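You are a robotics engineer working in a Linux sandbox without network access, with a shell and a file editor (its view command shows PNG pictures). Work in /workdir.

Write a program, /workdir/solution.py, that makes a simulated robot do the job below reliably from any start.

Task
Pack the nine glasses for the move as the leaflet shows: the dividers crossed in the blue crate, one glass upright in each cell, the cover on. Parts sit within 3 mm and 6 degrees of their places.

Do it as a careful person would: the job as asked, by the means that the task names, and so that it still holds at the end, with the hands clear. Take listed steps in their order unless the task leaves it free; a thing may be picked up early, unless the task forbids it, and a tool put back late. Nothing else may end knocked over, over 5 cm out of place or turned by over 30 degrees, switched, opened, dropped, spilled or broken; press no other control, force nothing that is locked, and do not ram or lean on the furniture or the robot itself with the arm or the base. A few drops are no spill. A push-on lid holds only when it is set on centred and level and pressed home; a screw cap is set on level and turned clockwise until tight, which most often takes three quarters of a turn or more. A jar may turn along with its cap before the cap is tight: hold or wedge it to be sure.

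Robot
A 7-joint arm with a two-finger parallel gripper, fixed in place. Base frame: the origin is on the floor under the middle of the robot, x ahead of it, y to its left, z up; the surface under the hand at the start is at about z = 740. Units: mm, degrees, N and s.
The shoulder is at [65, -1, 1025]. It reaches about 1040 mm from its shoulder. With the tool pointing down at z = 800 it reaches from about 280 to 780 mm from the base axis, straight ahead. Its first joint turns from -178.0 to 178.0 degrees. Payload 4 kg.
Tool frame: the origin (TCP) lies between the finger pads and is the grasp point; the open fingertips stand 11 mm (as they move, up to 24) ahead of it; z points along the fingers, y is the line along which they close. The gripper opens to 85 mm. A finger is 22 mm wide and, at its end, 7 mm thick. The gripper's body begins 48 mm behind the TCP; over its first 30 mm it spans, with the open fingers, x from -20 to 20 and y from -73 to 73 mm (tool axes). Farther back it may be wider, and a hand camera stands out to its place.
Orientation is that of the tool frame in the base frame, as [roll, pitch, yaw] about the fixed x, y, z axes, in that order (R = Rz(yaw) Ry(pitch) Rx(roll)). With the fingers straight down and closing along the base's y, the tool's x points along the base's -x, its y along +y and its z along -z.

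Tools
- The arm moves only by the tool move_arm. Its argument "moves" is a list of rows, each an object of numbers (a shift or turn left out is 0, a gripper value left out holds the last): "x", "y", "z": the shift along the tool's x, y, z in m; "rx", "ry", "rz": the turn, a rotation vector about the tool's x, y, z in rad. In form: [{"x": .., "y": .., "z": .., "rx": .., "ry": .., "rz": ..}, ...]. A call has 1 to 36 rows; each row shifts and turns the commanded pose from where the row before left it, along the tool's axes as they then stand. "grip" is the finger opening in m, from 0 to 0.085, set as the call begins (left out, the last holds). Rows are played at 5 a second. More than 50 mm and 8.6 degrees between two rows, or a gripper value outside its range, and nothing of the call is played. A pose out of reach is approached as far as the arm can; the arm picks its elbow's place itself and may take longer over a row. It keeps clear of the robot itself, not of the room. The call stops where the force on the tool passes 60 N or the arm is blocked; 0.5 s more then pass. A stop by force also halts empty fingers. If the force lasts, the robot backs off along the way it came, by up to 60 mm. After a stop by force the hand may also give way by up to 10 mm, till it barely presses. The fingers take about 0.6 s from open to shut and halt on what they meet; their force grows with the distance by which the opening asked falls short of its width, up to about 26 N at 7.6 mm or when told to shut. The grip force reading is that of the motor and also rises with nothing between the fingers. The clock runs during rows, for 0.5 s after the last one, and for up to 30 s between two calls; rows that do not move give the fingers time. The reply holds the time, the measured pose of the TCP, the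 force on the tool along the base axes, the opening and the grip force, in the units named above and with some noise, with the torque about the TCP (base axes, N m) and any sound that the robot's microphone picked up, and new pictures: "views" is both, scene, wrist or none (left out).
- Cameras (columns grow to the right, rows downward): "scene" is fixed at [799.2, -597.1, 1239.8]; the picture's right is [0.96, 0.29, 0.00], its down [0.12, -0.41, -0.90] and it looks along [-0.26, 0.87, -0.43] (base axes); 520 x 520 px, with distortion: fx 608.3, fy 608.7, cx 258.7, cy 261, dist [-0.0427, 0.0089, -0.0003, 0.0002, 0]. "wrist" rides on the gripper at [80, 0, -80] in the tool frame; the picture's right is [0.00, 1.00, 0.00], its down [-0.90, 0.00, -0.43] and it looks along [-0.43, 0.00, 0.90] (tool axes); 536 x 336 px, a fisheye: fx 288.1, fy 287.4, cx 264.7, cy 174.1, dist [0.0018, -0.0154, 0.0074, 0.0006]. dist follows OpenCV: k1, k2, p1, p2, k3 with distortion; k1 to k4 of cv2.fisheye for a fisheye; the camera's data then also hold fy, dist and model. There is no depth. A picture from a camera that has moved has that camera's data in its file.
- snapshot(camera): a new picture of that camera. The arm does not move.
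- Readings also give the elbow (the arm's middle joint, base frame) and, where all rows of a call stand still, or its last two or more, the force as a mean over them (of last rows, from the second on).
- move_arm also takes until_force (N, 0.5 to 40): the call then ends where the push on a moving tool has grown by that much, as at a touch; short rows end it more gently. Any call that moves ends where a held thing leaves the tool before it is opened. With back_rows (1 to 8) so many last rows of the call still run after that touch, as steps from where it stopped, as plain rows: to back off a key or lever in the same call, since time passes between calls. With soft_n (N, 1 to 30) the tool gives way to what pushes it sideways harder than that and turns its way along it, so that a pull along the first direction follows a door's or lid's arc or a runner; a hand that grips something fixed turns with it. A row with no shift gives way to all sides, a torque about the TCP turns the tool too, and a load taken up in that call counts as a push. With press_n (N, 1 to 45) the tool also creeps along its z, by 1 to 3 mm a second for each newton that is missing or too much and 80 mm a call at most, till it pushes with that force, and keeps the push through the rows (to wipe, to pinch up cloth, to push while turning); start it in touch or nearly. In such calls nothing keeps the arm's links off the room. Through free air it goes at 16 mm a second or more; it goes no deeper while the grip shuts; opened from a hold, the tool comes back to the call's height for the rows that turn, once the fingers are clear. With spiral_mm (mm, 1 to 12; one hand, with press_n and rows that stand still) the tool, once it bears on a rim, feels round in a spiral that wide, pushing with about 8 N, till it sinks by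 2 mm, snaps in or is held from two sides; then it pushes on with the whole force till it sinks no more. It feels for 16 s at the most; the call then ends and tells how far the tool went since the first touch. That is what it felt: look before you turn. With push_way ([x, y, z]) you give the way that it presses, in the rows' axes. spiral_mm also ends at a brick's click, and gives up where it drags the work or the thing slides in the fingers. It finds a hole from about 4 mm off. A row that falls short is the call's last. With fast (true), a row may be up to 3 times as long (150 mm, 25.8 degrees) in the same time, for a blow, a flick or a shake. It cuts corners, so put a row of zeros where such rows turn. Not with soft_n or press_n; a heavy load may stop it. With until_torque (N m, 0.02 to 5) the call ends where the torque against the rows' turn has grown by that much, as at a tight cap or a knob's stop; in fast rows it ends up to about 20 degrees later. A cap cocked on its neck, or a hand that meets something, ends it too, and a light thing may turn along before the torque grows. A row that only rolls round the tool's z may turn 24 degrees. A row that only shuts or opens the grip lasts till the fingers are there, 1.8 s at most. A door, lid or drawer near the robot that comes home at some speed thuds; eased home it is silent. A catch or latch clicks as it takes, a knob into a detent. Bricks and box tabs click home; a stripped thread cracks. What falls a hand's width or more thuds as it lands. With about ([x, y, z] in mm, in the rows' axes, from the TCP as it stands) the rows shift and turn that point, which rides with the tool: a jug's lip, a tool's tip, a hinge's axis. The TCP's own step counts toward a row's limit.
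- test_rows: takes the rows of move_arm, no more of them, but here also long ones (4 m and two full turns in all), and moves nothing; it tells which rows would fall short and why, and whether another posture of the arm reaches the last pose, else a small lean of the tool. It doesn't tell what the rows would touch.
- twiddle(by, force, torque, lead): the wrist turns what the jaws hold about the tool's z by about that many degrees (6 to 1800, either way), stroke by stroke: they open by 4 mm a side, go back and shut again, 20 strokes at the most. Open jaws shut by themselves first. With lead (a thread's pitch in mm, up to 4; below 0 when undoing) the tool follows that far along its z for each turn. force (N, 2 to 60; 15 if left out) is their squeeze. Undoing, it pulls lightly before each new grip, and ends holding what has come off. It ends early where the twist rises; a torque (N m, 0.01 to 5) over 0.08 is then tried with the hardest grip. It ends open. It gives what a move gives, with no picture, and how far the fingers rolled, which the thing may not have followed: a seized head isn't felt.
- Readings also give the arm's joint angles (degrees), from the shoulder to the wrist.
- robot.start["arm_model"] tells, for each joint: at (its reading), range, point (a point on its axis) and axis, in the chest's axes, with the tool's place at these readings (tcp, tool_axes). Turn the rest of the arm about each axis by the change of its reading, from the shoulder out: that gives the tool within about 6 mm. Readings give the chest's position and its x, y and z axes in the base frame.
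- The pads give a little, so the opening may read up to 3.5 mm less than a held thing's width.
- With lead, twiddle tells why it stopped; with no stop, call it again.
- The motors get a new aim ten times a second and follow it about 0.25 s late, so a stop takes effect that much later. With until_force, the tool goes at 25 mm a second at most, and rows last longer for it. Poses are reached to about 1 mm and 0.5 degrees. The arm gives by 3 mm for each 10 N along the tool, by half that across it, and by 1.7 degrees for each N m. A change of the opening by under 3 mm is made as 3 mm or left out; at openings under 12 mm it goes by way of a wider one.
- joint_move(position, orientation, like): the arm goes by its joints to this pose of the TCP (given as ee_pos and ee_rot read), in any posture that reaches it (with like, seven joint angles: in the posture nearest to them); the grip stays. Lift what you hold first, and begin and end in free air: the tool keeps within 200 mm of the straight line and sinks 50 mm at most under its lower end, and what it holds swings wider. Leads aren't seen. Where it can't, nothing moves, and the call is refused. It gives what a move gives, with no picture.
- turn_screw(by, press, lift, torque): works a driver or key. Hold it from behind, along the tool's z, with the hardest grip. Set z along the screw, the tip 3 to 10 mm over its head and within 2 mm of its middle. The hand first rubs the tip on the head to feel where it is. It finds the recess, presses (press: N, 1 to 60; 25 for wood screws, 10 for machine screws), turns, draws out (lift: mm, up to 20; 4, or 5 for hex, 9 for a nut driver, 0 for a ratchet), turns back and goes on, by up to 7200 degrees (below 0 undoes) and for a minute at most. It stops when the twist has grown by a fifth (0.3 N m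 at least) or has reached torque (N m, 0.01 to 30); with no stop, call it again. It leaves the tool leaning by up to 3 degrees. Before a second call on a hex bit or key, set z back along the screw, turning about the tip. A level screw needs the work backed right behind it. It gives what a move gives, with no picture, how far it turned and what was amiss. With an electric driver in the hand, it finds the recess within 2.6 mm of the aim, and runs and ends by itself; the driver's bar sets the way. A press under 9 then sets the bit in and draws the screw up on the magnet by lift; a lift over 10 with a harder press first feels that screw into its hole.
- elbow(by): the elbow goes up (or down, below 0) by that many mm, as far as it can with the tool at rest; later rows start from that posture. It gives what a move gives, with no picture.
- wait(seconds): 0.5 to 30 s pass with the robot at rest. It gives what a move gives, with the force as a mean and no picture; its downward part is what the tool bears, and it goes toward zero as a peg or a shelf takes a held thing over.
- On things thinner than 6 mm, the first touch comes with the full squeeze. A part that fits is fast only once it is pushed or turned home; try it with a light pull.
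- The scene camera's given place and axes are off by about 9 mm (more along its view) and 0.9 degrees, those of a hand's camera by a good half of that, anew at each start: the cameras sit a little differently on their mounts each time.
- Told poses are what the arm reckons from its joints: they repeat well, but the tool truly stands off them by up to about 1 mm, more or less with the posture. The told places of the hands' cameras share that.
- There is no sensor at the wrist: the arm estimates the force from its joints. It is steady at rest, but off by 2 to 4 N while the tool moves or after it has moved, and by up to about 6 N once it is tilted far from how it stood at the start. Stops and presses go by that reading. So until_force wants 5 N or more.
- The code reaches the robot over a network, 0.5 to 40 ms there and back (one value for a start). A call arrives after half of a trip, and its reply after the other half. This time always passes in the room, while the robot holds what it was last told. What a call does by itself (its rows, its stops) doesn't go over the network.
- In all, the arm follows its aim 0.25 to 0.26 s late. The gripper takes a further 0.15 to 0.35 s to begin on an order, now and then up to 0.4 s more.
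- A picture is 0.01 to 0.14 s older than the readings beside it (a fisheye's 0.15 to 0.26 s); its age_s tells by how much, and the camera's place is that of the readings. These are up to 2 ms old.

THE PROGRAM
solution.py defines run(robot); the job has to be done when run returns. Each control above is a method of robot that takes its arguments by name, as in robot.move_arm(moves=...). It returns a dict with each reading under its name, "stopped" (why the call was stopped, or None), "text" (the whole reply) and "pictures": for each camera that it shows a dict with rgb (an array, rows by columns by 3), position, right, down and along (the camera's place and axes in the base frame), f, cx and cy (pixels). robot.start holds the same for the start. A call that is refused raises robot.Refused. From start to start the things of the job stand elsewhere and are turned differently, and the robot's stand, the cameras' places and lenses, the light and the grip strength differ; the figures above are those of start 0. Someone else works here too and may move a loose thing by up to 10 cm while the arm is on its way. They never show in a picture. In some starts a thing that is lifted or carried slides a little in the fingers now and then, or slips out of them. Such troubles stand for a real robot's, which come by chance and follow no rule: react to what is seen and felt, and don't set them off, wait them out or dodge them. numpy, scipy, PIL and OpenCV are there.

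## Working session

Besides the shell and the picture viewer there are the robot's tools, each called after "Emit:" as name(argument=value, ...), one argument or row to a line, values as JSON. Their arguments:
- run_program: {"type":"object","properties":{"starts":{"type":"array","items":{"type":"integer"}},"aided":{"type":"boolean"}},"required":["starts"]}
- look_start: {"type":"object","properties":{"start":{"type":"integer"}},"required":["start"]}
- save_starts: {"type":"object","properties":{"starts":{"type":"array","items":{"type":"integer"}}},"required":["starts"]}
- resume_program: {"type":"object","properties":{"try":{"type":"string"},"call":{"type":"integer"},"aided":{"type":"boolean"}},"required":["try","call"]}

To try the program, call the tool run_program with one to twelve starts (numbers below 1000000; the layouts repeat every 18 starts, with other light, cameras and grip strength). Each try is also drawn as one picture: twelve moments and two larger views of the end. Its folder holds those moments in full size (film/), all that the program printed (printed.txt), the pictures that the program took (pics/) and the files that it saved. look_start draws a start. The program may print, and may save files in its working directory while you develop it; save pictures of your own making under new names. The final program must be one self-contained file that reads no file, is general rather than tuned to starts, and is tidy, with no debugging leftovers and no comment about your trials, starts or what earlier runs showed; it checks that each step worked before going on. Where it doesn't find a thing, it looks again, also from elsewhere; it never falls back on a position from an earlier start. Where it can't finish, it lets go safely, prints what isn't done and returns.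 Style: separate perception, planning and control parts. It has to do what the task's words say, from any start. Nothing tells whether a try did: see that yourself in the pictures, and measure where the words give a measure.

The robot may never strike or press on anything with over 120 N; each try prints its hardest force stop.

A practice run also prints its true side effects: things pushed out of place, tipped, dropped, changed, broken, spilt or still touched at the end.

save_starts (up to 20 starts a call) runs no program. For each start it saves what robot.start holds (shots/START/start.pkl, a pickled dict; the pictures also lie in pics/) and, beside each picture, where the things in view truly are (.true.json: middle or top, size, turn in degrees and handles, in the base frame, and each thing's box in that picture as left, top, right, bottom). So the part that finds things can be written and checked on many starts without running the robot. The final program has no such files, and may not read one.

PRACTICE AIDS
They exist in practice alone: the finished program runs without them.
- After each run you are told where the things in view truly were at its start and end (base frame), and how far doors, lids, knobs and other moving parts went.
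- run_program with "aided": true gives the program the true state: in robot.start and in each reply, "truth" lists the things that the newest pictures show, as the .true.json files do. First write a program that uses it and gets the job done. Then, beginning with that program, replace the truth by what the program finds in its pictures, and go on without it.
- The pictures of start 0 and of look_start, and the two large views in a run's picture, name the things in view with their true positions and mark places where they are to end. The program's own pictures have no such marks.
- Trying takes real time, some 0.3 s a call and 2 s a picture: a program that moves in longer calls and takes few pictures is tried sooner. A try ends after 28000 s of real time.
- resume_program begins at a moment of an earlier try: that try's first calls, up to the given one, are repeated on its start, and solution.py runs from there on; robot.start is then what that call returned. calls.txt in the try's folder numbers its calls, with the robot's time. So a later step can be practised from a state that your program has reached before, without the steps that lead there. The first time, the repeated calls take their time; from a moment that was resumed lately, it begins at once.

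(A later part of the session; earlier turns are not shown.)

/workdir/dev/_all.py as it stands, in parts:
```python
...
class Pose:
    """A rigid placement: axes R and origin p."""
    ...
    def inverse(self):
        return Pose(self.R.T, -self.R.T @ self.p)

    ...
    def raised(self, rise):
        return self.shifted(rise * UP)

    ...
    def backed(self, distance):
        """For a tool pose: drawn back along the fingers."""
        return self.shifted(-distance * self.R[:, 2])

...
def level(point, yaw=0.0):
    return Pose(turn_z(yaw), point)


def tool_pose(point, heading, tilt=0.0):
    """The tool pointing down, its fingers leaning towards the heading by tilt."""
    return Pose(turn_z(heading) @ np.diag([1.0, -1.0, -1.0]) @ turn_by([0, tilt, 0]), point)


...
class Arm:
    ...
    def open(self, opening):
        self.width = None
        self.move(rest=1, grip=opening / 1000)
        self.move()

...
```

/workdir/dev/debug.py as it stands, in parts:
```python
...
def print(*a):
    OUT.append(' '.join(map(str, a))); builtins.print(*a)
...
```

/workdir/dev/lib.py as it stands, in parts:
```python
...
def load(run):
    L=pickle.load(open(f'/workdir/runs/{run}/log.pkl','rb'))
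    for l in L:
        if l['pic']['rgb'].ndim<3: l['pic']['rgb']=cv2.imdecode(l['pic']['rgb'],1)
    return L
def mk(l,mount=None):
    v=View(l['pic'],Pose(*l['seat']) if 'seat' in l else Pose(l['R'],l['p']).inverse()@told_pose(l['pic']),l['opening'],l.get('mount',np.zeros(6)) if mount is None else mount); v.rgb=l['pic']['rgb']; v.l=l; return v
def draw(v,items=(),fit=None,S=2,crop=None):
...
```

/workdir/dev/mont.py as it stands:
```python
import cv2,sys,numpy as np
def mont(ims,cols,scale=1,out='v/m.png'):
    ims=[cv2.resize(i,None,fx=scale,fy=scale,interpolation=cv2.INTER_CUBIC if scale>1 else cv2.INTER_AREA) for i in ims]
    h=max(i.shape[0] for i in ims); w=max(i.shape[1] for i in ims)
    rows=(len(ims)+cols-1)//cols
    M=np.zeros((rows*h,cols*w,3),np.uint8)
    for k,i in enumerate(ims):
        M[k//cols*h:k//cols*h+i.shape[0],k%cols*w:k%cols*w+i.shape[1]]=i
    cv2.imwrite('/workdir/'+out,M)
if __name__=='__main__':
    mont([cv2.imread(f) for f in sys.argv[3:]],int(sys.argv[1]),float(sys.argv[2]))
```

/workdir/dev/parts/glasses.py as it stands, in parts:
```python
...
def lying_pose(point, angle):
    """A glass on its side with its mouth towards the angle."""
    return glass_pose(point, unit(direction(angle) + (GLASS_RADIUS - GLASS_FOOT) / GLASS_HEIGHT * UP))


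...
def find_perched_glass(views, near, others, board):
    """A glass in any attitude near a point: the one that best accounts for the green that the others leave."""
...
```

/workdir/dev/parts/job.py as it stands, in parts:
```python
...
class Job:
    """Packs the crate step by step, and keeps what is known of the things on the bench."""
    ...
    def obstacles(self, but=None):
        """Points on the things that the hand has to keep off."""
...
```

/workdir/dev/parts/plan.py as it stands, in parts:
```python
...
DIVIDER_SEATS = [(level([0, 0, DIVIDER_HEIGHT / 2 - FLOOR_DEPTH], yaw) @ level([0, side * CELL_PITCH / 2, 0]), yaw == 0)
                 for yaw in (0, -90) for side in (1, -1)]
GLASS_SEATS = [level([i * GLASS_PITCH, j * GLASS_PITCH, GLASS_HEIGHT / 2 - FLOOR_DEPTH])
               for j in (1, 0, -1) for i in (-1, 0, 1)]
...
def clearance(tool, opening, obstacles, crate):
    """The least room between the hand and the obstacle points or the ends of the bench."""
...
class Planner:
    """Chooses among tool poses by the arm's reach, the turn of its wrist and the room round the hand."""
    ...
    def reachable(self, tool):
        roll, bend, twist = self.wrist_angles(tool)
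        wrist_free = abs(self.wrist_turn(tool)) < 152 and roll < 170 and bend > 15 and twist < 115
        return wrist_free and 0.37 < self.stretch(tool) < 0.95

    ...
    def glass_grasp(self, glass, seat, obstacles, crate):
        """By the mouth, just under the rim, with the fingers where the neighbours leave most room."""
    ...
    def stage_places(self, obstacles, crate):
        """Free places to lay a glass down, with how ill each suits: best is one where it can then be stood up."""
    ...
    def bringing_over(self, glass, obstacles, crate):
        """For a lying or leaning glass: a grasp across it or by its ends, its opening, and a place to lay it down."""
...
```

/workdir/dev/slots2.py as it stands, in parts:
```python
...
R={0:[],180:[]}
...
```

```bash
cd /workdir/dev; python build.py inj9.py; ls ../runs | tail -5; cat build.py lib.py score.py
```

```text
1819 lines
027_start71
027_start72
027_start73
027_start74
027_start98
import sys
ORDER='head consts geom shapes camera crate dividers glasses cover plan control job'.split()
parts=[open(f'/workdir/dev/parts/{p}.py').read().strip('\n')+'\n' for p in ORDER]
src='\n\n'.join(parts)
if 'final' not in sys.argv:
    src+=open('/workdir/dev/debug.py').read()
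    for extra in sys.argv[1:]: src+='\n'+open(extra).read()
open('/workdir/solution.py','w').write(src); compile(src,'solution.py','exec'); print(len(src.splitlines()),'lines')
import sys,pickle,glob,os
sys.path.insert(0,'/workdir/dev')
from mont import mont
ORDER=[p for p in 'head consts geom shapes camera crate dividers glasses cover plan control job'.split() if os.path.exists(f'/workdir/dev/parts/{p}.py')]
SRC='\n\n'.join(open(f'/workdir/dev/parts/{p}.py').read().strip('\n')+'\n' for p in ORDER)
SRC=SRC.replace('        counts = [(np.sum(np.exp','        self.edges = edges\n        counts = [(np.sum(np.exp')
exec(compile(SRC,'/workdir/dev/_all.py','exec')); open('/workdir/dev/_all.py','w').write(SRC)
np.set_printoptions(precision=2,suppress=True,linewidth=170)
def load(run):
    L=pickle.load(open(f'/workdir/runs/{run}/log.pkl','rb'))
    for l in L:
        if l['pic']['rgb'].ndim<3: l['pic']['rgb']=cv2.imdecode(l['pic']['rgb'],1)
    return L
def mk(l,mount=None):
    v=View(l['pic'],Pose(*l['seat']) if 'seat' in l else Pose(l['R'],l['p']).inverse()@told_pose(l['pic']),l['opening'],l.get('mount',np.zeros(6)) if mount is None else mount); v.rgb=l['pic']['rgb']; v.l=l; return v
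def draw(v,items=(),fit=None,S=2,crop=None):
    im=cv2.resize(np.ascontiguousarray(v.rgb[...,::-1]),None,fx=S,fy=S,interpolation=cv2.INTER_CUBIC)
    P=lambda q:(int(round((q[0]+.5)*S-.5)),int(round((q[1]+.5)*S-.5)))
    for solid,pose in items:
        pts=pose(solid.outline(pose.inverse()(v.camera.p))[0])
        for q,h in zip(v.project(pts),v.hidden(pts)):
            if np.abs(q).max()<2000: cv2.circle(im,P(q),1 if S>1 else 0,(255,0,255) if h else (0,255,255),-1)
    if fit is not None:
        for e in fit:
            if e.view is v:
                for q in e.pixels: cv2.circle(im,P(q),1 if S>1 else 0,(0,0,255),-1)
    if crop: im=im[crop[1]*S:crop[3]*S,crop[0]*S:crop[2]*S]
    return im
RUNS=['005_start2','006_start3','006_start8','006_start11','006_start12']
from lib import *
for f in sorted(glob.glob(f'/workdir/runs/{sys.argv[1]}_*/log.pkl')):
    r=f.split('/')[-2]; L=pickle.load(open(f,'rb'))
    def last(name,n):
        for l in L[::-1]:
            T=[t for t in l['truth'] or [] if name in t['name']]
            if len(T)>=n: return T
        return []
    K=last('glass crate',1)[0]; D=last('divider',4); G=last('juice',9); V=last('cover',1)
    C=level(K['centre'],K['yaw']); C=level(K['centre'],-45+wrap(K['yaw']+45,90)); inv=C.inverse()
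    off=lambda ts,seats:[min(np.linalg.norm((inv(t['centre'])-s.p)[:2]) for s in seats) for t in ts]
    print(r,'div',np.round(off(D,[s for s,_ in DIVIDER_SEATS]),1),{t['centre'][2] for t in D},'glass',np.round(sorted(off(G,GLASS_SEATS))[-3:],1),{(t['centre'][2],t['tilt']) for t in G},
          'cover',np.round(off(V,[COVER_PLACE]),1),[(t['centre'][2],wrap(t['yaw']-K['yaw'],90),t['tilt']) for t in V],
          'shifts',sum('shift_glass' in l['tag'] and 'go' in l['tag'] for l in L),sum('shift_cover' in l['tag'] for l in L))
```

Emit:
run_program(
  starts=[75,76,78,79],
  aided=true,
)

```text
start 75: the program ran to its end; ended at 518 s after 282 calls; force stops 0; side effects: none; picture: runs/028_start75/film.png
truly, at the start (base frame, mm): card divider middle [646.0, 69.0, 777.0], turned 45.0 degrees; card divider middle [668.0, 47.0, 777.0], turned 45.0 degrees; card divider middle [689.0, 25.0, 777.0], turned 45.0 degrees; card divider middle [711.0, 3.0, 777.0], turned 45.0 degrees; juice glass middle [238.0, 323.0, 791.0], turned -152.0 degrees; juice glass middle [282.0, 407.0, 791.0], turned -135.0 degrees; juice glass middle [345.0, 444.0, 791.0], turned -45.0 degrees; juice glass middle [286.0, 266.0, 791.0], turned -45.0 degrees; juice glass middle [345.0, 325.0, 791.0], turned -45.0 degrees; juice glass middle [404.0, 385.0, 791.0], turned -45.0 degrees; juice glass middle [489.0, 18.0, 791.0], turned 60.0 degrees; juice glass middle [396.0, 250.0, 791.0], turned 143.0 degrees; juice glass middle [464.0, 325.0, 791.0], turned -45.0 degrees; crate cover middle [811.0, -135.0, 794.0], turned -176.0 degrees
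truly, at the end (base frame, mm): card divider middle [565.0, 191.0, 782.0], turned -45.0 degrees; card divider middle [523.0, 149.0, 782.0], turned -45.0 degrees; card divider middle [565.0, 149.0, 782.0], turned 45.0 degrees; card divider middle [523.0, 191.0, 782.0], turned 45.0 degrees; juice glass middle [238.0, 323.0, 791.0], turned -152.0 degrees; juice glass middle [282.0, 407.0, 791.0], turned -135.0 degrees; juice glass middle [345.0, 444.0, 791.0], turned -45.0 degrees; juice glass middle [286.0, 266.0, 791.0], turned -45.0 degrees; juice glass middle [345.0, 325.0, 791.0], turned -45.0 degrees; juice glass middle [404.0, 385.0, 791.0], turned -45.0 degrees; juice glass middle [500.0, 119.0, 822.0], turned 71.0 degrees; juice glass middle [396.0, 250.0, 791.0], turned 143.0 degrees; juice glass middle [464.0, 325.0, 791.0], turned -45.0 degrees; crate cover middle [811.0, -135.0, 794.0], turned -176.0 degrees; glass crate middle [544.0, 170.0, 779.0], turned -45.0 degrees; black work board middle [569.0, 145.0, 754.0], turned -45.0 degrees
DROP glass 1 [ 10. -53.]
glass 1: injected drop
  found (array([  4., -69.,  17.]), 56, -135) truth [(array([  4., -68.,  18.]), 56, 71.0)]
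glass 1: no glass that can be taken is in sight
  found (array([  4., -69.,  17.]), 56, -135) truth [(array([  5., -68.,  18.]), 56, 71.0)]
glass 1: no glass that can be taken is in sight
  found (array([  4., -68.,  17.]), 56, -135) truth [(array([  4., -68.,  18.]), 56, 71.0)]
glass 1: no glass that can be taken is in sight
  found (array([  4., -69.,  17.]), 56, -135) truth [(array([  4., -68.,  18.]), 56, 71.0)]
glass 1: no glass that can be taken is in sight
  found (array([  4., -68.,  17.]), 55, -135) truth [(array([  5., -68.,  18.]), 56, 71.0)]
Not done: glass 1, glass 2, glass 3, glass 4, glass 5, glass 6, glass 7, glass 8, glass 9, checking the cells, the cover
elbow [-323. -569.  414.] time 517.8 j7 140.8 pics 106

start 76: the program ran to its end; ended at 834 s after 461 calls; force stops 0; side effects: none; picture: runs/028_start76/film.png
truly, at the start (base frame, mm): card divider middle [539.0, 175.0, 777.0], turned 45.0 degrees; card divider middle [561.0, 153.0, 777.0], turned 45.0 degrees; card divider middle [583.0, 131.0, 777.0], turned 45.0 degrees; card divider middle [605.0, 109.0, 777.0], turned 45.0 degrees; juice glass middle [95.0, 480.0, 791.0], turned -55.0 degrees; juice glass middle [216.0, 513.0, 791.0], turned -31.0 degrees; juice glass middle [181.0, 678.0, 764.0], turned 41.0 degrees; juice glass middle [180.0, 372.0, 791.0], turned -45.0 degrees; juice glass middle [239.0, 431.0, 791.0], turned -45.0 degrees; juice glass middle [298.0, 491.0, 791.0], turned -45.0 degrees; juice glass middle [230.0, 287.0, 791.0], turned -102.0 degrees; juice glass middle [274.0, 220.0, 791.0], turned -133.0 degrees; juice glass middle [358.0, 431.0, 791.0], turned -45.0 degrees; crate cover middle [745.0, 20.0, 794.0], turned 54.0 degrees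; glass crate middle [438.0, 276.0, 779.0], turned -45.0 degrees; black work board middle [463.0, 251.0, 754.0], turned -45.0 degrees
truly, at the end (base frame, mm): card divider middle [460.0, 297.0, 782.0], turned -45.0 degrees; card divider middle [416.0, 255.0, 782.0], turned -45.0 degrees; card divider middle [459.0, 255.0, 782.0], turned 45.0 degrees; card divider middle [417.0, 297.0, 782.0], turned 45.0 degrees; juice glass middle [95.0, 480.0, 791.0], turned -55.0 degrees; juice glass middle [216.0, 513.0, 791.0], turned -31.0 degrees; juice glass middle [181.0, 678.0, 764.0], turned 41.0 degrees; juice glass middle [406.0, 312.0, 823.0], turned -120.0 degrees; juice glass middle [480.0, 319.0, 796.0], turned -113.0 degrees; juice glass middle [522.0, 277.0, 796.0], turned -112.0 degrees; juice glass middle [388.0, 470.0, 776.0], turned -156.0 degrees; juice glass middle [282.0, 361.0, 776.0], turned -152.0 degrees; juice glass middle [437.0, 360.0, 796.0], turned -98.0 degrees; crate cover middle [745.0, 20.0, 794.0], turned 54.0 degrees; glass crate middle [438.0, 277.0, 779.0], turned -45.0 degrees; black work board middle [463.0, 251.0, 754.0], turned -45.0 degrees
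DROP glass 1 [-68. -45.]
glass 1: injected drop
  found (array([-60., -70.,  17.]), 50, -135) truth [(array([-60., -69.,  18.]), 50, -173.0)]
DROP glass 2 [-95. -63.]
glass 2: injected drop
  found (array([-50., -62.,  17.]), 53, -44) truth [(array([-51., -61.,  17.]), 54, -129.0)]
DROP glass 4 [-86. -16.]
glass 4: injected drop
  found (array([-47.,   2.,  18.]), 46, -37) truth [(array([-48.,   3.,  18.]), 47, -120.0)]
glass 4: no glass that can be taken is in sight
  found (array([-47.,   2.,  18.]), 46, -37) truth [(array([-48.,   3.,  18.]), 47, -120.0)]
glass 4: no glass that can be taken is in sight
  found (array([-47.,   2.,  18.]), 46, -37) truth [(array([-48.,   3.,  18.]), 47, -120.0)]
glass 4: no glass that can be taken is in sight
  found (array([-48.,   3.,  18.]), 46, -37) truth [(array([-48.,   3.,  18.]), 47, -120.0)]
glass 4: no glass that can be taken is in sight
  found (array([-47.,   2.,  18.]), 46, -37) truth [(array([-48.,   3.,  18.]), 47, -120.0)]
Not done: glass 4, glass 5, glass 6, glass 7, glass 8, glass 9, checking the cells, the cover
elbow [-194. -563.  430.] time 833.5 j7 145.0 pics 159

start 78: the program ran to its end; ended at 1430 s after 801 calls; force stops 0; side effects: none; picture: runs/028_start78/film.png
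truly, at the start (base frame, mm): card divider middle [610.0, 175.0, 777.0], turned 45.0 degrees; card divider middle [632.0, 153.0, 777.0], turned 45.0 degrees; card divider middle [654.0, 131.0, 777.0], turned 45.0 degrees; card divider middle [676.0, 109.0, 777.0], turned 45.0 degrees; juice glass middle [158.0, 474.0, 791.0], turned 165.0 degrees; juice glass middle [250.0, 491.0, 791.0], turned -45.0 degrees; juice glass middle [310.0, 550.0, 791.0], turned -45.0 degrees; juice glass middle [209.0, 397.0, 791.0], turned 170.0 degrees; juice glass middle [310.0, 431.0, 791.0], turned -45.0 degrees; juice glass middle [369.0, 491.0, 791.0], turned -45.0 degrees; juice glass middle [355.0, 347.0, 791.0], turned -100.0 degrees; juice glass middle [191.0, 629.0, 764.0], turned -141.0 degrees; juice glass middle [428.0, 431.0, 791.0], turned -45.0 degrees; crate cover middle [764.0, -48.0, 794.0], turned 80.0 degrees; glass crate middle [509.0, 276.0, 779.0], turned -45.0 degrees; black work board middle [534.0, 251.0, 754.0], turned -45.0 degrees
truly, at the end (base frame, mm): card divider middle [530.0, 297.0, 782.0], turned -45.0 degrees; card divider middle [488.0, 255.0, 782.0], turned -45.0 degrees; card divider middle [530.0, 254.0, 782.0], turned 45.0 degrees; card divider middle [488.0, 296.0, 782.0], turned 45.0 degrees; juice glass middle [509.0, 275.0, 796.0], turned 90.0 degrees; juice glass middle [551.0, 233.0, 796.0], turned 32.0 degrees; juice glass middle [467.0, 318.0, 796.0], turned -112.0 degrees; juice glass middle [593.0, 276.0, 796.0], turned 127.0 degrees; juice glass middle [550.0, 320.0, 796.0], turned -105.0 degrees; juice glass middle [586.0, 380.0, 791.0], turned 42.0 degrees; juice glass middle [509.0, 361.0, 796.0], turned -154.0 degrees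; juice glass middle [467.0, 233.0, 796.0], turned -96.0 degrees; juice glass middle [425.0, 277.0, 796.0], turned -54.0 degrees; crate cover middle [764.0, -48.0, 794.0], turned 80.0 degrees; glass crate middle [509.0, 276.0, 779.0], turned -45.0 degrees; black work board middle [534.0, 251.0, 754.0], turned -45.0 degrees
DROP glass 2 [-57.  56.]
glass 2: injected drop
  found (array([11., 60., 17.]), 46, -45) truth [(array([10., 61., 17.]), 48, -122.0)]
DROP glass 3 [-75.  56.]
glass 3: injected drop
  found (array([-19., 127., -16.]), 180, -55) truth [(array([-20., 129., -14.]), 180, 42.0)]
glass 3: the glass has moved
  found (array([-19., 127., -16.]), 180, 167) truth [(array([-19., 129., -14.]), 180, 42.0)]
DROP glass 4 [-127.   -9.]
glass 4: injected drop
  found (array([-19., 127., -16.]), 180, -151) truth [(array([-19., 129., -14.]), 180, 42.0)]
DROP glass 7 [-110.  -71.]
glass 7: injected drop
  found (array([-19., 127., -16.]), 180, -173) truth [(array([-19., 129., -14.]), 180, 42.0)]
glass 9: no glass that can be taken is in sight
  found (array([-19., 127., -16.]), 180, -141) truth [(array([-19., 129., -14.]), 180, 42.0)]
glass 9: no glass that can be taken is in sight
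  found (array([-19., 127., -16.]), 179, -154) truth [(array([-19., 129., -14.]), 180, 42.0)]
glass 9: no glass that can be taken is in sight
  found (array([-19., 127., -16.]), 180, 163) truth [(array([-19., 129., -14.]), 180, 42.0)]
glass 9: no glass that can be taken is in sight
  found (array([-19., 127., -16.]), 180, -155) truth [(array([-19., 129., -14.]), 180, 42.0)]
glass 9: no glass that can be taken is in sight
  found (array([-19., 127., -16.]), 179, -176) truth [(array([-19., 129., -14.]), 180, 42.0)]
Not done: glass 9, checking the cells, the cover
elbow [-346. -532.  323.] time 1430.3 j7 140.9 pics 252

start 79: the program ran to its end; ended at 860 s after 566 calls; force stops 0; side effects: none; picture: runs/028_start79/film.png
truly, at the start (base frame, mm): card divider middle [575.0, 210.0, 777.0], turned 45.0 degrees; card divider middle [597.0, 188.0, 777.0], turned 45.0 degrees; card divider middle [619.0, 166.0, 777.0], turned 45.0 degrees; card divider middle [641.0, 144.0, 777.0], turned 45.0 degrees; juice glass middle [167.0, 452.0, 791.0], turned -126.0 degrees; juice glass middle [122.0, 514.0, 791.0], turned 62.0 degrees; juice glass middle [276.0, 663.0, 791.0], turned -57.0 degrees; juice glass middle [242.0, 386.0, 791.0], turned -35.0 degrees; juice glass middle [274.0, 467.0, 791.0], turned -45.0 degrees; juice glass middle [334.0, 526.0, 791.0], turned -45.0 degrees; juice glass middle [386.0, 188.0, 791.0], turned -60.0 degrees; juice glass middle [108.0, 618.0, 764.0], turned -136.0 degrees; juice glass middle [328.0, 407.0, 791.0], turned -146.0 degrees; crate cover middle [745.0, 7.0, 794.0], turned -49.0 degrees; glass crate middle [474.0, 311.0, 779.0], turned -45.0 degrees; black work board middle [498.0, 286.0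, 754.0], turned -45.0 degrees
truly, at the end (base frame, mm): card divider middle [495.0, 332.0, 782.0], turned -45.0 degrees; card divider middle [452.0, 291.0, 782.0], turned -45.0 degrees; card divider middle [495.0, 290.0, 782.0], turned 45.0 degrees; card divider middle [453.0, 333.0, 782.0], turned 45.0 degrees; juice glass middle [474.0, 312.0, 796.0], turned 159.0 degrees; juice glass middle [389.0, 312.0, 796.0], turned -21.0 degrees; juice glass middle [516.0, 268.0, 796.0], turned -132.0 degrees; juice glass middle [557.0, 312.0, 796.0], turned -105.0 degrees; juice glass middle [433.0, 352.0, 796.0], turned -112.0 degrees; juice glass middle [432.0, 270.0, 796.0], turned 30.0 degrees; juice glass middle [474.0, 397.0, 796.0], turned -90.0 degrees; juice glass middle [474.0, 227.0, 796.0], turned -86.0 degrees; juice glass middle [516.0, 354.0, 796.0], turned -108.0 degrees; crate cover middle [745.0, 7.0, 794.0], turned -49.0 degrees; glass crate middle [474.0, 311.0, 779.0], turned -45.0 degrees; black work board middle [498.0, 286.0, 754.0], turned -45.0 degrees
DROP glass 2 [-72.  19.]
glass 2: injected drop
  found (array([-57., -11.,  18.]), 43, -135) truth [(array([-57., -10.,  19.]), 44, 156.0)]
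DROP glass 5 [-116.   24.]
glass 5: injected drop
DROP glass 9 [ 25. -54.]
glass 9: injected drop
The crate is packed.
elbow [-303. -533.  305.] time 859.7 j7 157.4 pics 139
```

```bash
cd /workdir/dev; cat > t.py <<'E'
from lib import *
ims=[]
for r in ['028_start75','028_start76','028_start78']:
    L=load(r); idx=[i for i,l in enumerate(L) if 'others' in l]
    i=idx[-1]
    for k in (0,2,4): ims.append(draw(mk(L[i-k]),S=1))
mont(ims,3,1)
E
python t.py; cat mont.py
```

```text
import cv2,sys,numpy as np
def mont(ims,cols,scale=1,out='v/m.png'):
    ims=[cv2.resize(i,None,fx=scale,fy=scale,interpolation=cv2.INTER_CUBIC if scale>1 else cv2.INTER_AREA) for i in ims]
    h=max(i.shape[0] for i in ims); w=max(i.shape[1] for i in ims)
    rows=(len(ims)+cols-1)//cols
    M=np.zeros((rows*h,cols*w,3),np.uint8)
    for k,i in enumerate(ims):
        M[k//cols*h:k//cols*h+i.shape[0],k%cols*w:k%cols*w+i.shape[1]]=i
    cv2.imwrite('/workdir/'+out,M)
if __name__=='__main__':
    mont([cv2.imread(f) for f in sys.argv[3:]],int(sys.argv[1]),float(sys.argv[2]))
```

View /workdir/v/m.png

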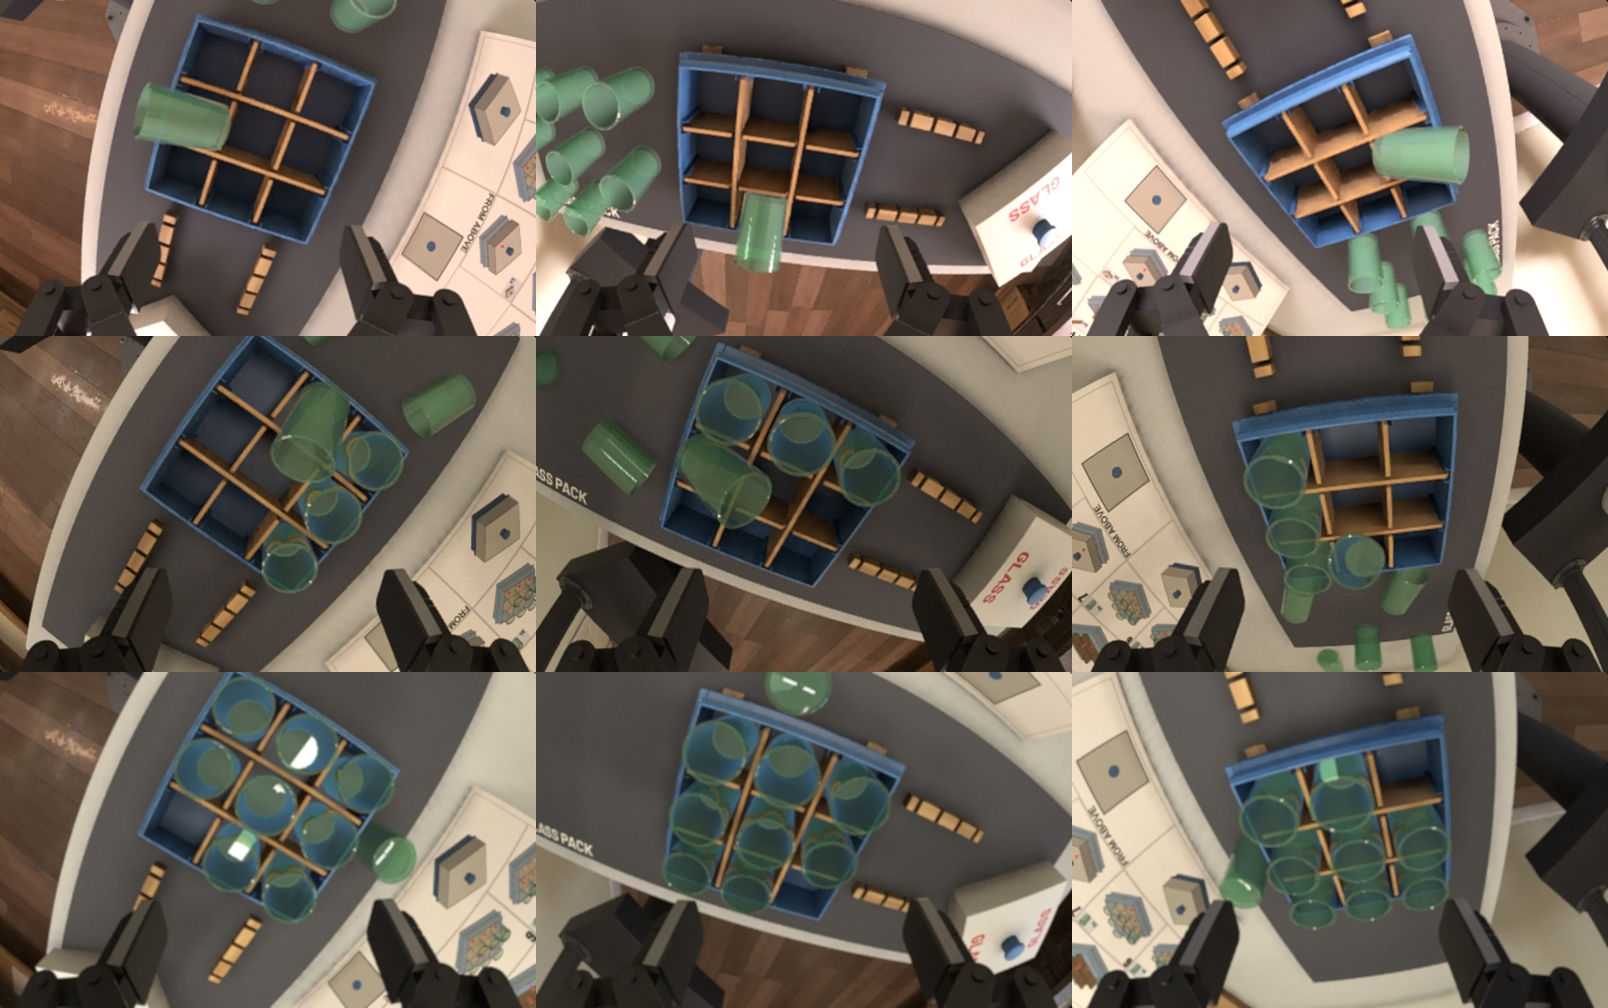

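```bash
cd /workdir/dev; cat > t_perch.py <<'E'
from lib import *
import time
def state(r,k=-1):
    L=load(r); idx=[i for i,l in enumerate(L) if 'others' in l]
    st=pickle.load(open(f"/workdir/shots/{r.split('start')[1]}/start.pkl",'rb'))
    job=Job.__new__(Job); job.planner=Planner(st)
    i=idx[k]; l=L[i]; job.crate=Pose(*l['crate']); job.seated=[job.crate@s for s,_ in DIVIDER_SEATS]; job.dividers=[]; job.packed={}
    job.glasses=[Pose(*o) for o in l['others']]; job.cover=None
    for ll in L[::-1]:
        T=[t for t in ll['truth'] if t['name']=='crate cover']
        if T: job.cover=level(T[0]['centre'],T[0]['yaw']).raised(14); break
    g=find_perched_glass([mk(x) for x in L[i-5:i+1]],l['near'],job.glasses,job.board)
    return job,g
if __name__=='__main__':
    S=[state(r,k) for r,k in [('028_start75',0),('028_start76',0),('028_start76',1),('028_start76',2),('028_start78',0),('028_start78',1),('028_start78',-1),('028_start79',0)]]
    pickle.dump([(j.planner.__dict__,[(p.R,p.p) for p in [j.crate,j.cover,g]+j.glasses]) for j,g in S],open('perch.pkl','wb'))
E
python t_perch.py; cat > t.py <<'E'
from lib import *
import time
for pd,P in pickle.load(open('perch.pkl','rb')):
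    job=Job.__new__(Job); job.planner=pl=Planner.__new__(Planner); pl.__dict__.update(pd)
    job.crate,job.cover,g,*job.glasses=[Pose(*p) for p in P]; job.seated=[job.crate@s for s,_ in DIVIDER_SEATS]; job.dividers=[]; job.packed={}
    ci=job.crate.inverse(); ob=job.obstacles()
    places=pl.stage_places(ob,job.crate)
    print('glass',ci(g.p),(ci@g).R[:,2],'places',len(places),[(ci(p.p)[:2].round().tolist(),round(c)) for p,c in places[:4]])
    print('  others',[ci(o.p)[:2].round().tolist() for o in job.glasses])
    print('  gg',pl.glass_grasp(g,GLASS_SEATS[0],ob,job.crate) is not None,'bo',pl.bringing_over(g,ob,job.crate) is not None)
    frame=g @ lying_pose(np.zeros(3),0).inverse()
    for shift,turn in product((0,20),(0,180)):
        row=[]
        for tilt in (-45,-30,-15,0,15,30,45,60):
            gr=frame@tool_pose([shift,0,0],turn,tilt).backed(10)
            row.append(f"{tilt}:{np.linalg.norm(gr.lean):.0f}/{int(pl.reachable(gr))}/{clearance(gr,62,ob,job.crate):.0f}")
        print('   ',shift,turn,'  '.join(row))
E
python t.py
```

```text
glass [  3.89 -68.9   17.29] [-0.   -0.83  0.56] places 0 []
  others [[-354.0, -19.0], [-337.0, 52.0], [-326.0, -109.0], [-168.0, 52.0], [-163.0, -49.0], [-252.0, 52.0], [-252.0, -32.0], [-252.0, -116.0]]
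  gg True bo False
    0 0 -45:12/1/4  -30:3/1/6  -15:18/1/3  0:33/1/2  15:48/1/1  30:63/0/0  45:78/0/0  60:93/0/0
    0 180 -45:78/0/0  -30:63/0/0  -15:48/1/1  0:33/1/2  15:18/1/3  30:3/1/6  45:12/1/4  60:27/1/2
    20 0 -45:12/1/17  -30:3/1/16  -15:18/1/14  0:33/1/12  15:48/1/12  30:63/0/4  45:78/0/0  60:93/0/0
    20 180 -45:78/0/0  -30:63/0/0  -15:48/1/4  0:33/1/12  15:18/1/14  30:3/1/16  45:12/1/17  60:27/1/15
glass [-59.74 -69.96  17.5 ] [-0.   -0.76  0.65] places 12 [([-170.0, -50.0], 509), ([-320.0, 100.0], 513), ([-320.0, 100.0], 518), ([-170.0, -50.0], 521)]
  others [[-387.0, -98.0], [-467.0, 103.0], [-325.0, 11.0], [-251.0, -31.0], [-251.0, -115.0], [-155.0, -139.0], [-167.0, 53.0], [-251.0, 53.0]]
  gg False bo True
    0 0 -45:6/0/5  -30:9/0/5  -15:24/0/3  0:39/0/2  15:54/0/2  30:69/0/0  45:84/0/0  60:99/0/0
    0 180 -45:84/0/0  -30:69/1/0  -15:54/1/2  0:39/1/2  15:24/1/3  30:9/1/5  45:6/1/5  60:21/0/3
    20 0 -45:6/0/19  -30:9/0/17  -15:24/0/15  0:39/0/14  15:54/0/14  30:69/0/1  45:84/0/0  60:99/0/0
    20 180 -45:84/0/0  -30:69/1/0  -15:54/1/0  0:39/1/14  15:24/1/15  30:9/1/17  45:6/1/19  60:21/0/18
glass [-50.18 -61.78  17.18] [0.8  0.01 0.6 ] places 18 [([-170.0, 100.0], 483), ([-170.0, 100.0], 485), ([-170.0, 100.0], 487), ([-170.0, 50.0], 508)]
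  others [[-387.0, -98.0], [-467.0, 102.0], [-251.0, 53.0], [-325.0, 11.0], [-250.0, -115.0], [-169.0, -51.0], [-251.0, -31.0], [-59.0, 58.0]]
  gg True bo True
    0 0 -45:10/1/4  -30:5/1/5  -15:20/1/3  0:35/1/2  15:50/1/1  30:65/1/0  45:80/1/0  60:95/1/0
    0 180 -45:80/1/0  -30:65/1/0  -15:50/1/0  0:35/1/2  15:20/1/3  30:5/1/5  45:10/1/4  60:25/1/2
    20 0 -45:10/1/16  -30:5/1/17  -15:20/1/14  0:35/1/13  15:50/1/12  30:65/1/5  45:80/1/0  60:95/1/0
    20 180 -45:80/1/0  -30:65/1/0  -15:50/1/4  0:35/1/13  15:20/1/14  30:5/1/17  45:10/1/16  60:25/1/14
glass [-47.31   2.1   18.21] [0.71 0.1  0.69] places 22 [([-320.0, 100.0], 416), ([-320.0, 100.0], 436), ([-320.0, 100.0], 447), ([-260.0, -100.0], 462)]
  others [[-387.0, -99.0], [-325.0, 10.0], [-467.0, 101.0], [-169.0, -51.0], [-172.0, 101.0], [-59.0, 58.0], [-0.0, 59.0], [59.0, 59.0]]
  gg True bo False
    0 0 -45:2/1/0  -30:13/1/0  -15:28/1/0  0:43/1/0  15:58/1/0  30:73/1/0  45:88/1/0  60:103/1/0
    0 180 -45:88/1/0  -30:73/1/0  -15:58/1/0  0:43/1/0  15:28/1/0  30:13/1/0  45:2/1/0  60:17/1/0
    20 0 -45:2/1/0  -30:13/1/0  -15:28/1/0  0:43/1/0  15:58/1/0  30:73/1/0  45:88/1/0  60:103/1/0
    20 180 -45:88/1/0  -30:73/1/0  -15:58/1/0  0:43/1/0  15:28/1/0  30:13/1/0  45:2/1/0  60:17/1/0
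glass [10.76 60.11 16.83] [ 0.72 -0.01  0.69] places 31 [([-170.0, -100.0], 436), ([-200.0, -100.0], 447), ([-170.0, -100.0], 474), ([-170.0, 100.0], 481)]
  others [[-299.0, -127.0], [-252.0, 53.0], [-336.0, 53.0], [-252.0, -31.0], [-476.0, 25.0], [-389.0, -108.0], [-336.0, -31.0], [-60.0, 59.0]]
  gg True bo True
    0 0 -45:3/1/5  -30:12/1/3  -15:27/1/2  0:42/1/0  15:57/1/0  30:72/1/0  45:87/1/0  60:102/1/0
    0 180 -45:87/1/0  -30:72/1/0  -15:57/1/0  0:42/1/1  15:27/1/2  30:12/1/3  45:3/1/5  60:18/1/3
    20 0 -45:3/1/19  -30:12/1/17  -15:27/1/15  0:42/1/7  15:57/1/0  30:72/1/0  45:87/1/0  60:102/1/0
    20 180 -45:87/1/0  -30:72/1/0  -15:57/1/0  0:42/1/2  15:27/1/15  30:12/1/17  45:3/1/19  60:18/1/16
glass [-19.3  127.02 -15.94] [ 0. -0. -1.] places 47 [([-200.0, 0.0], 406), ([-200.0, 50.0], 411), ([-200.0, 100.0], 416), ([-200.0, 0.0], 426)]
  others [[-336.0, 53.0], [-336.0, -31.0], [-299.0, -127.0], [-389.0, -108.0], [-171.0, -105.0], [-476.0, 25.0], [-60.0, 59.0], [-2.0, 60.0]]
  gg False bo False
    0 0 -45:136/0/0  -30:121/0/0  -15:106/0/0  0:91/0/0  15:76/0/0  30:61/0/0  45:46/1/0  60:31/1/0
    0 180 -45:46/1/0  -30:61/0/0  -15:76/0/0  0:91/0/0  15:106/0/0  30:121/0/0  45:136/0/0  60:151/0/0
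    20 0 -45:136/0/0  -30:121/0/0  -15:106/0/0  0:91/0/0  15:76/0/0  30:61/0/0  45:46/1/0  60:31/1/0
    20 180 -45:46/1/0  -30:61/0/0  -15:76/0/0  0:91/0/0  15:106/0/0  30:121/0/0  45:136/0/0  60:151/0/0
glass [-19.24 126.6  -15.79] [-0.01 -0.01 -1.  ] places 100 [([-260.0, 0.0], 0), ([-260.0, -50.0], 5), ([-260.0, 50.0], 5), ([-260.0, -100.0], 10)]
  others [[-59.0, 59.0], [-2.0, 60.0], [60.0, 59.0], [-59.0, 1.0], [1.0, -1.0], [60.0, -0.0], [-59.0, -59.0], [0.0, -60.0]]
  gg False bo False
    0 0 -45:136/0/0  -30:121/0/0  -15:106/0/0  0:91/0/0  15:76/0/0  30:61/0/0  45:46/1/0  60:31/1/0
    0 180 -45:46/1/0  -30:61/0/0  -15:76/0/0  0:91/0/0  15:106/0/0  30:121/0/0  45:136/0/0  60:151/0/0
    20 0 -45:136/0/0  -30:121/0/0  -15:106/0/0  0:91/0/0  15:76/0/0  30:61/0/0  45:46/1/0  60:31/1/0
    20 180 -45:46/1/0  -30:61/0/0  -15:76/0/0  0:91/0/0  15:106/0/0  30:121/0/0  45:136/0/0  60:151/0/0
glass [-56.85 -11.48  18.08] [-0.   -0.68  0.73] places 25 [([-170.0, 100.0], 481), ([-170.0, 100.0], 483), ([-170.0, 100.0], 487), ([-170.0, 0.0], 492)]
  others [[-476.0, -41.0], [-252.0, -31.0], [-252.0, 53.0], [-389.0, 109.0], [-217.0, -111.0], [-316.0, -117.0], [-392.0, -105.0], [-60.0, 60.0]]
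  gg True bo True
    0 0 -45:1/0/7  -30:16/0/5  -15:31/0/3  0:46/0/0  15:61/0/-10  30:76/0/-30  45:91/0/-29  60:106/0/-29
    0 180 -45:91/0/-29  -30:76/0/-30  -15:61/0/-10  0:46/0/0  15:31/1/3  30:16/1/5  45:1/1/7  60:14/1/5
    20 0 -45:1/0/21  -30:16/0/19  -15:31/0/17  0:46/0/4  15:61/0/0  30:76/0/-16  45:91/0/-15  60:106/0/-15
    20 180 -45:91/0/-15  -30:76/0/-16  -15:61/0/0  0:46/0/0  15:31/1/17  30:16/1/19  45:1/1/21  60:14/1/19
```

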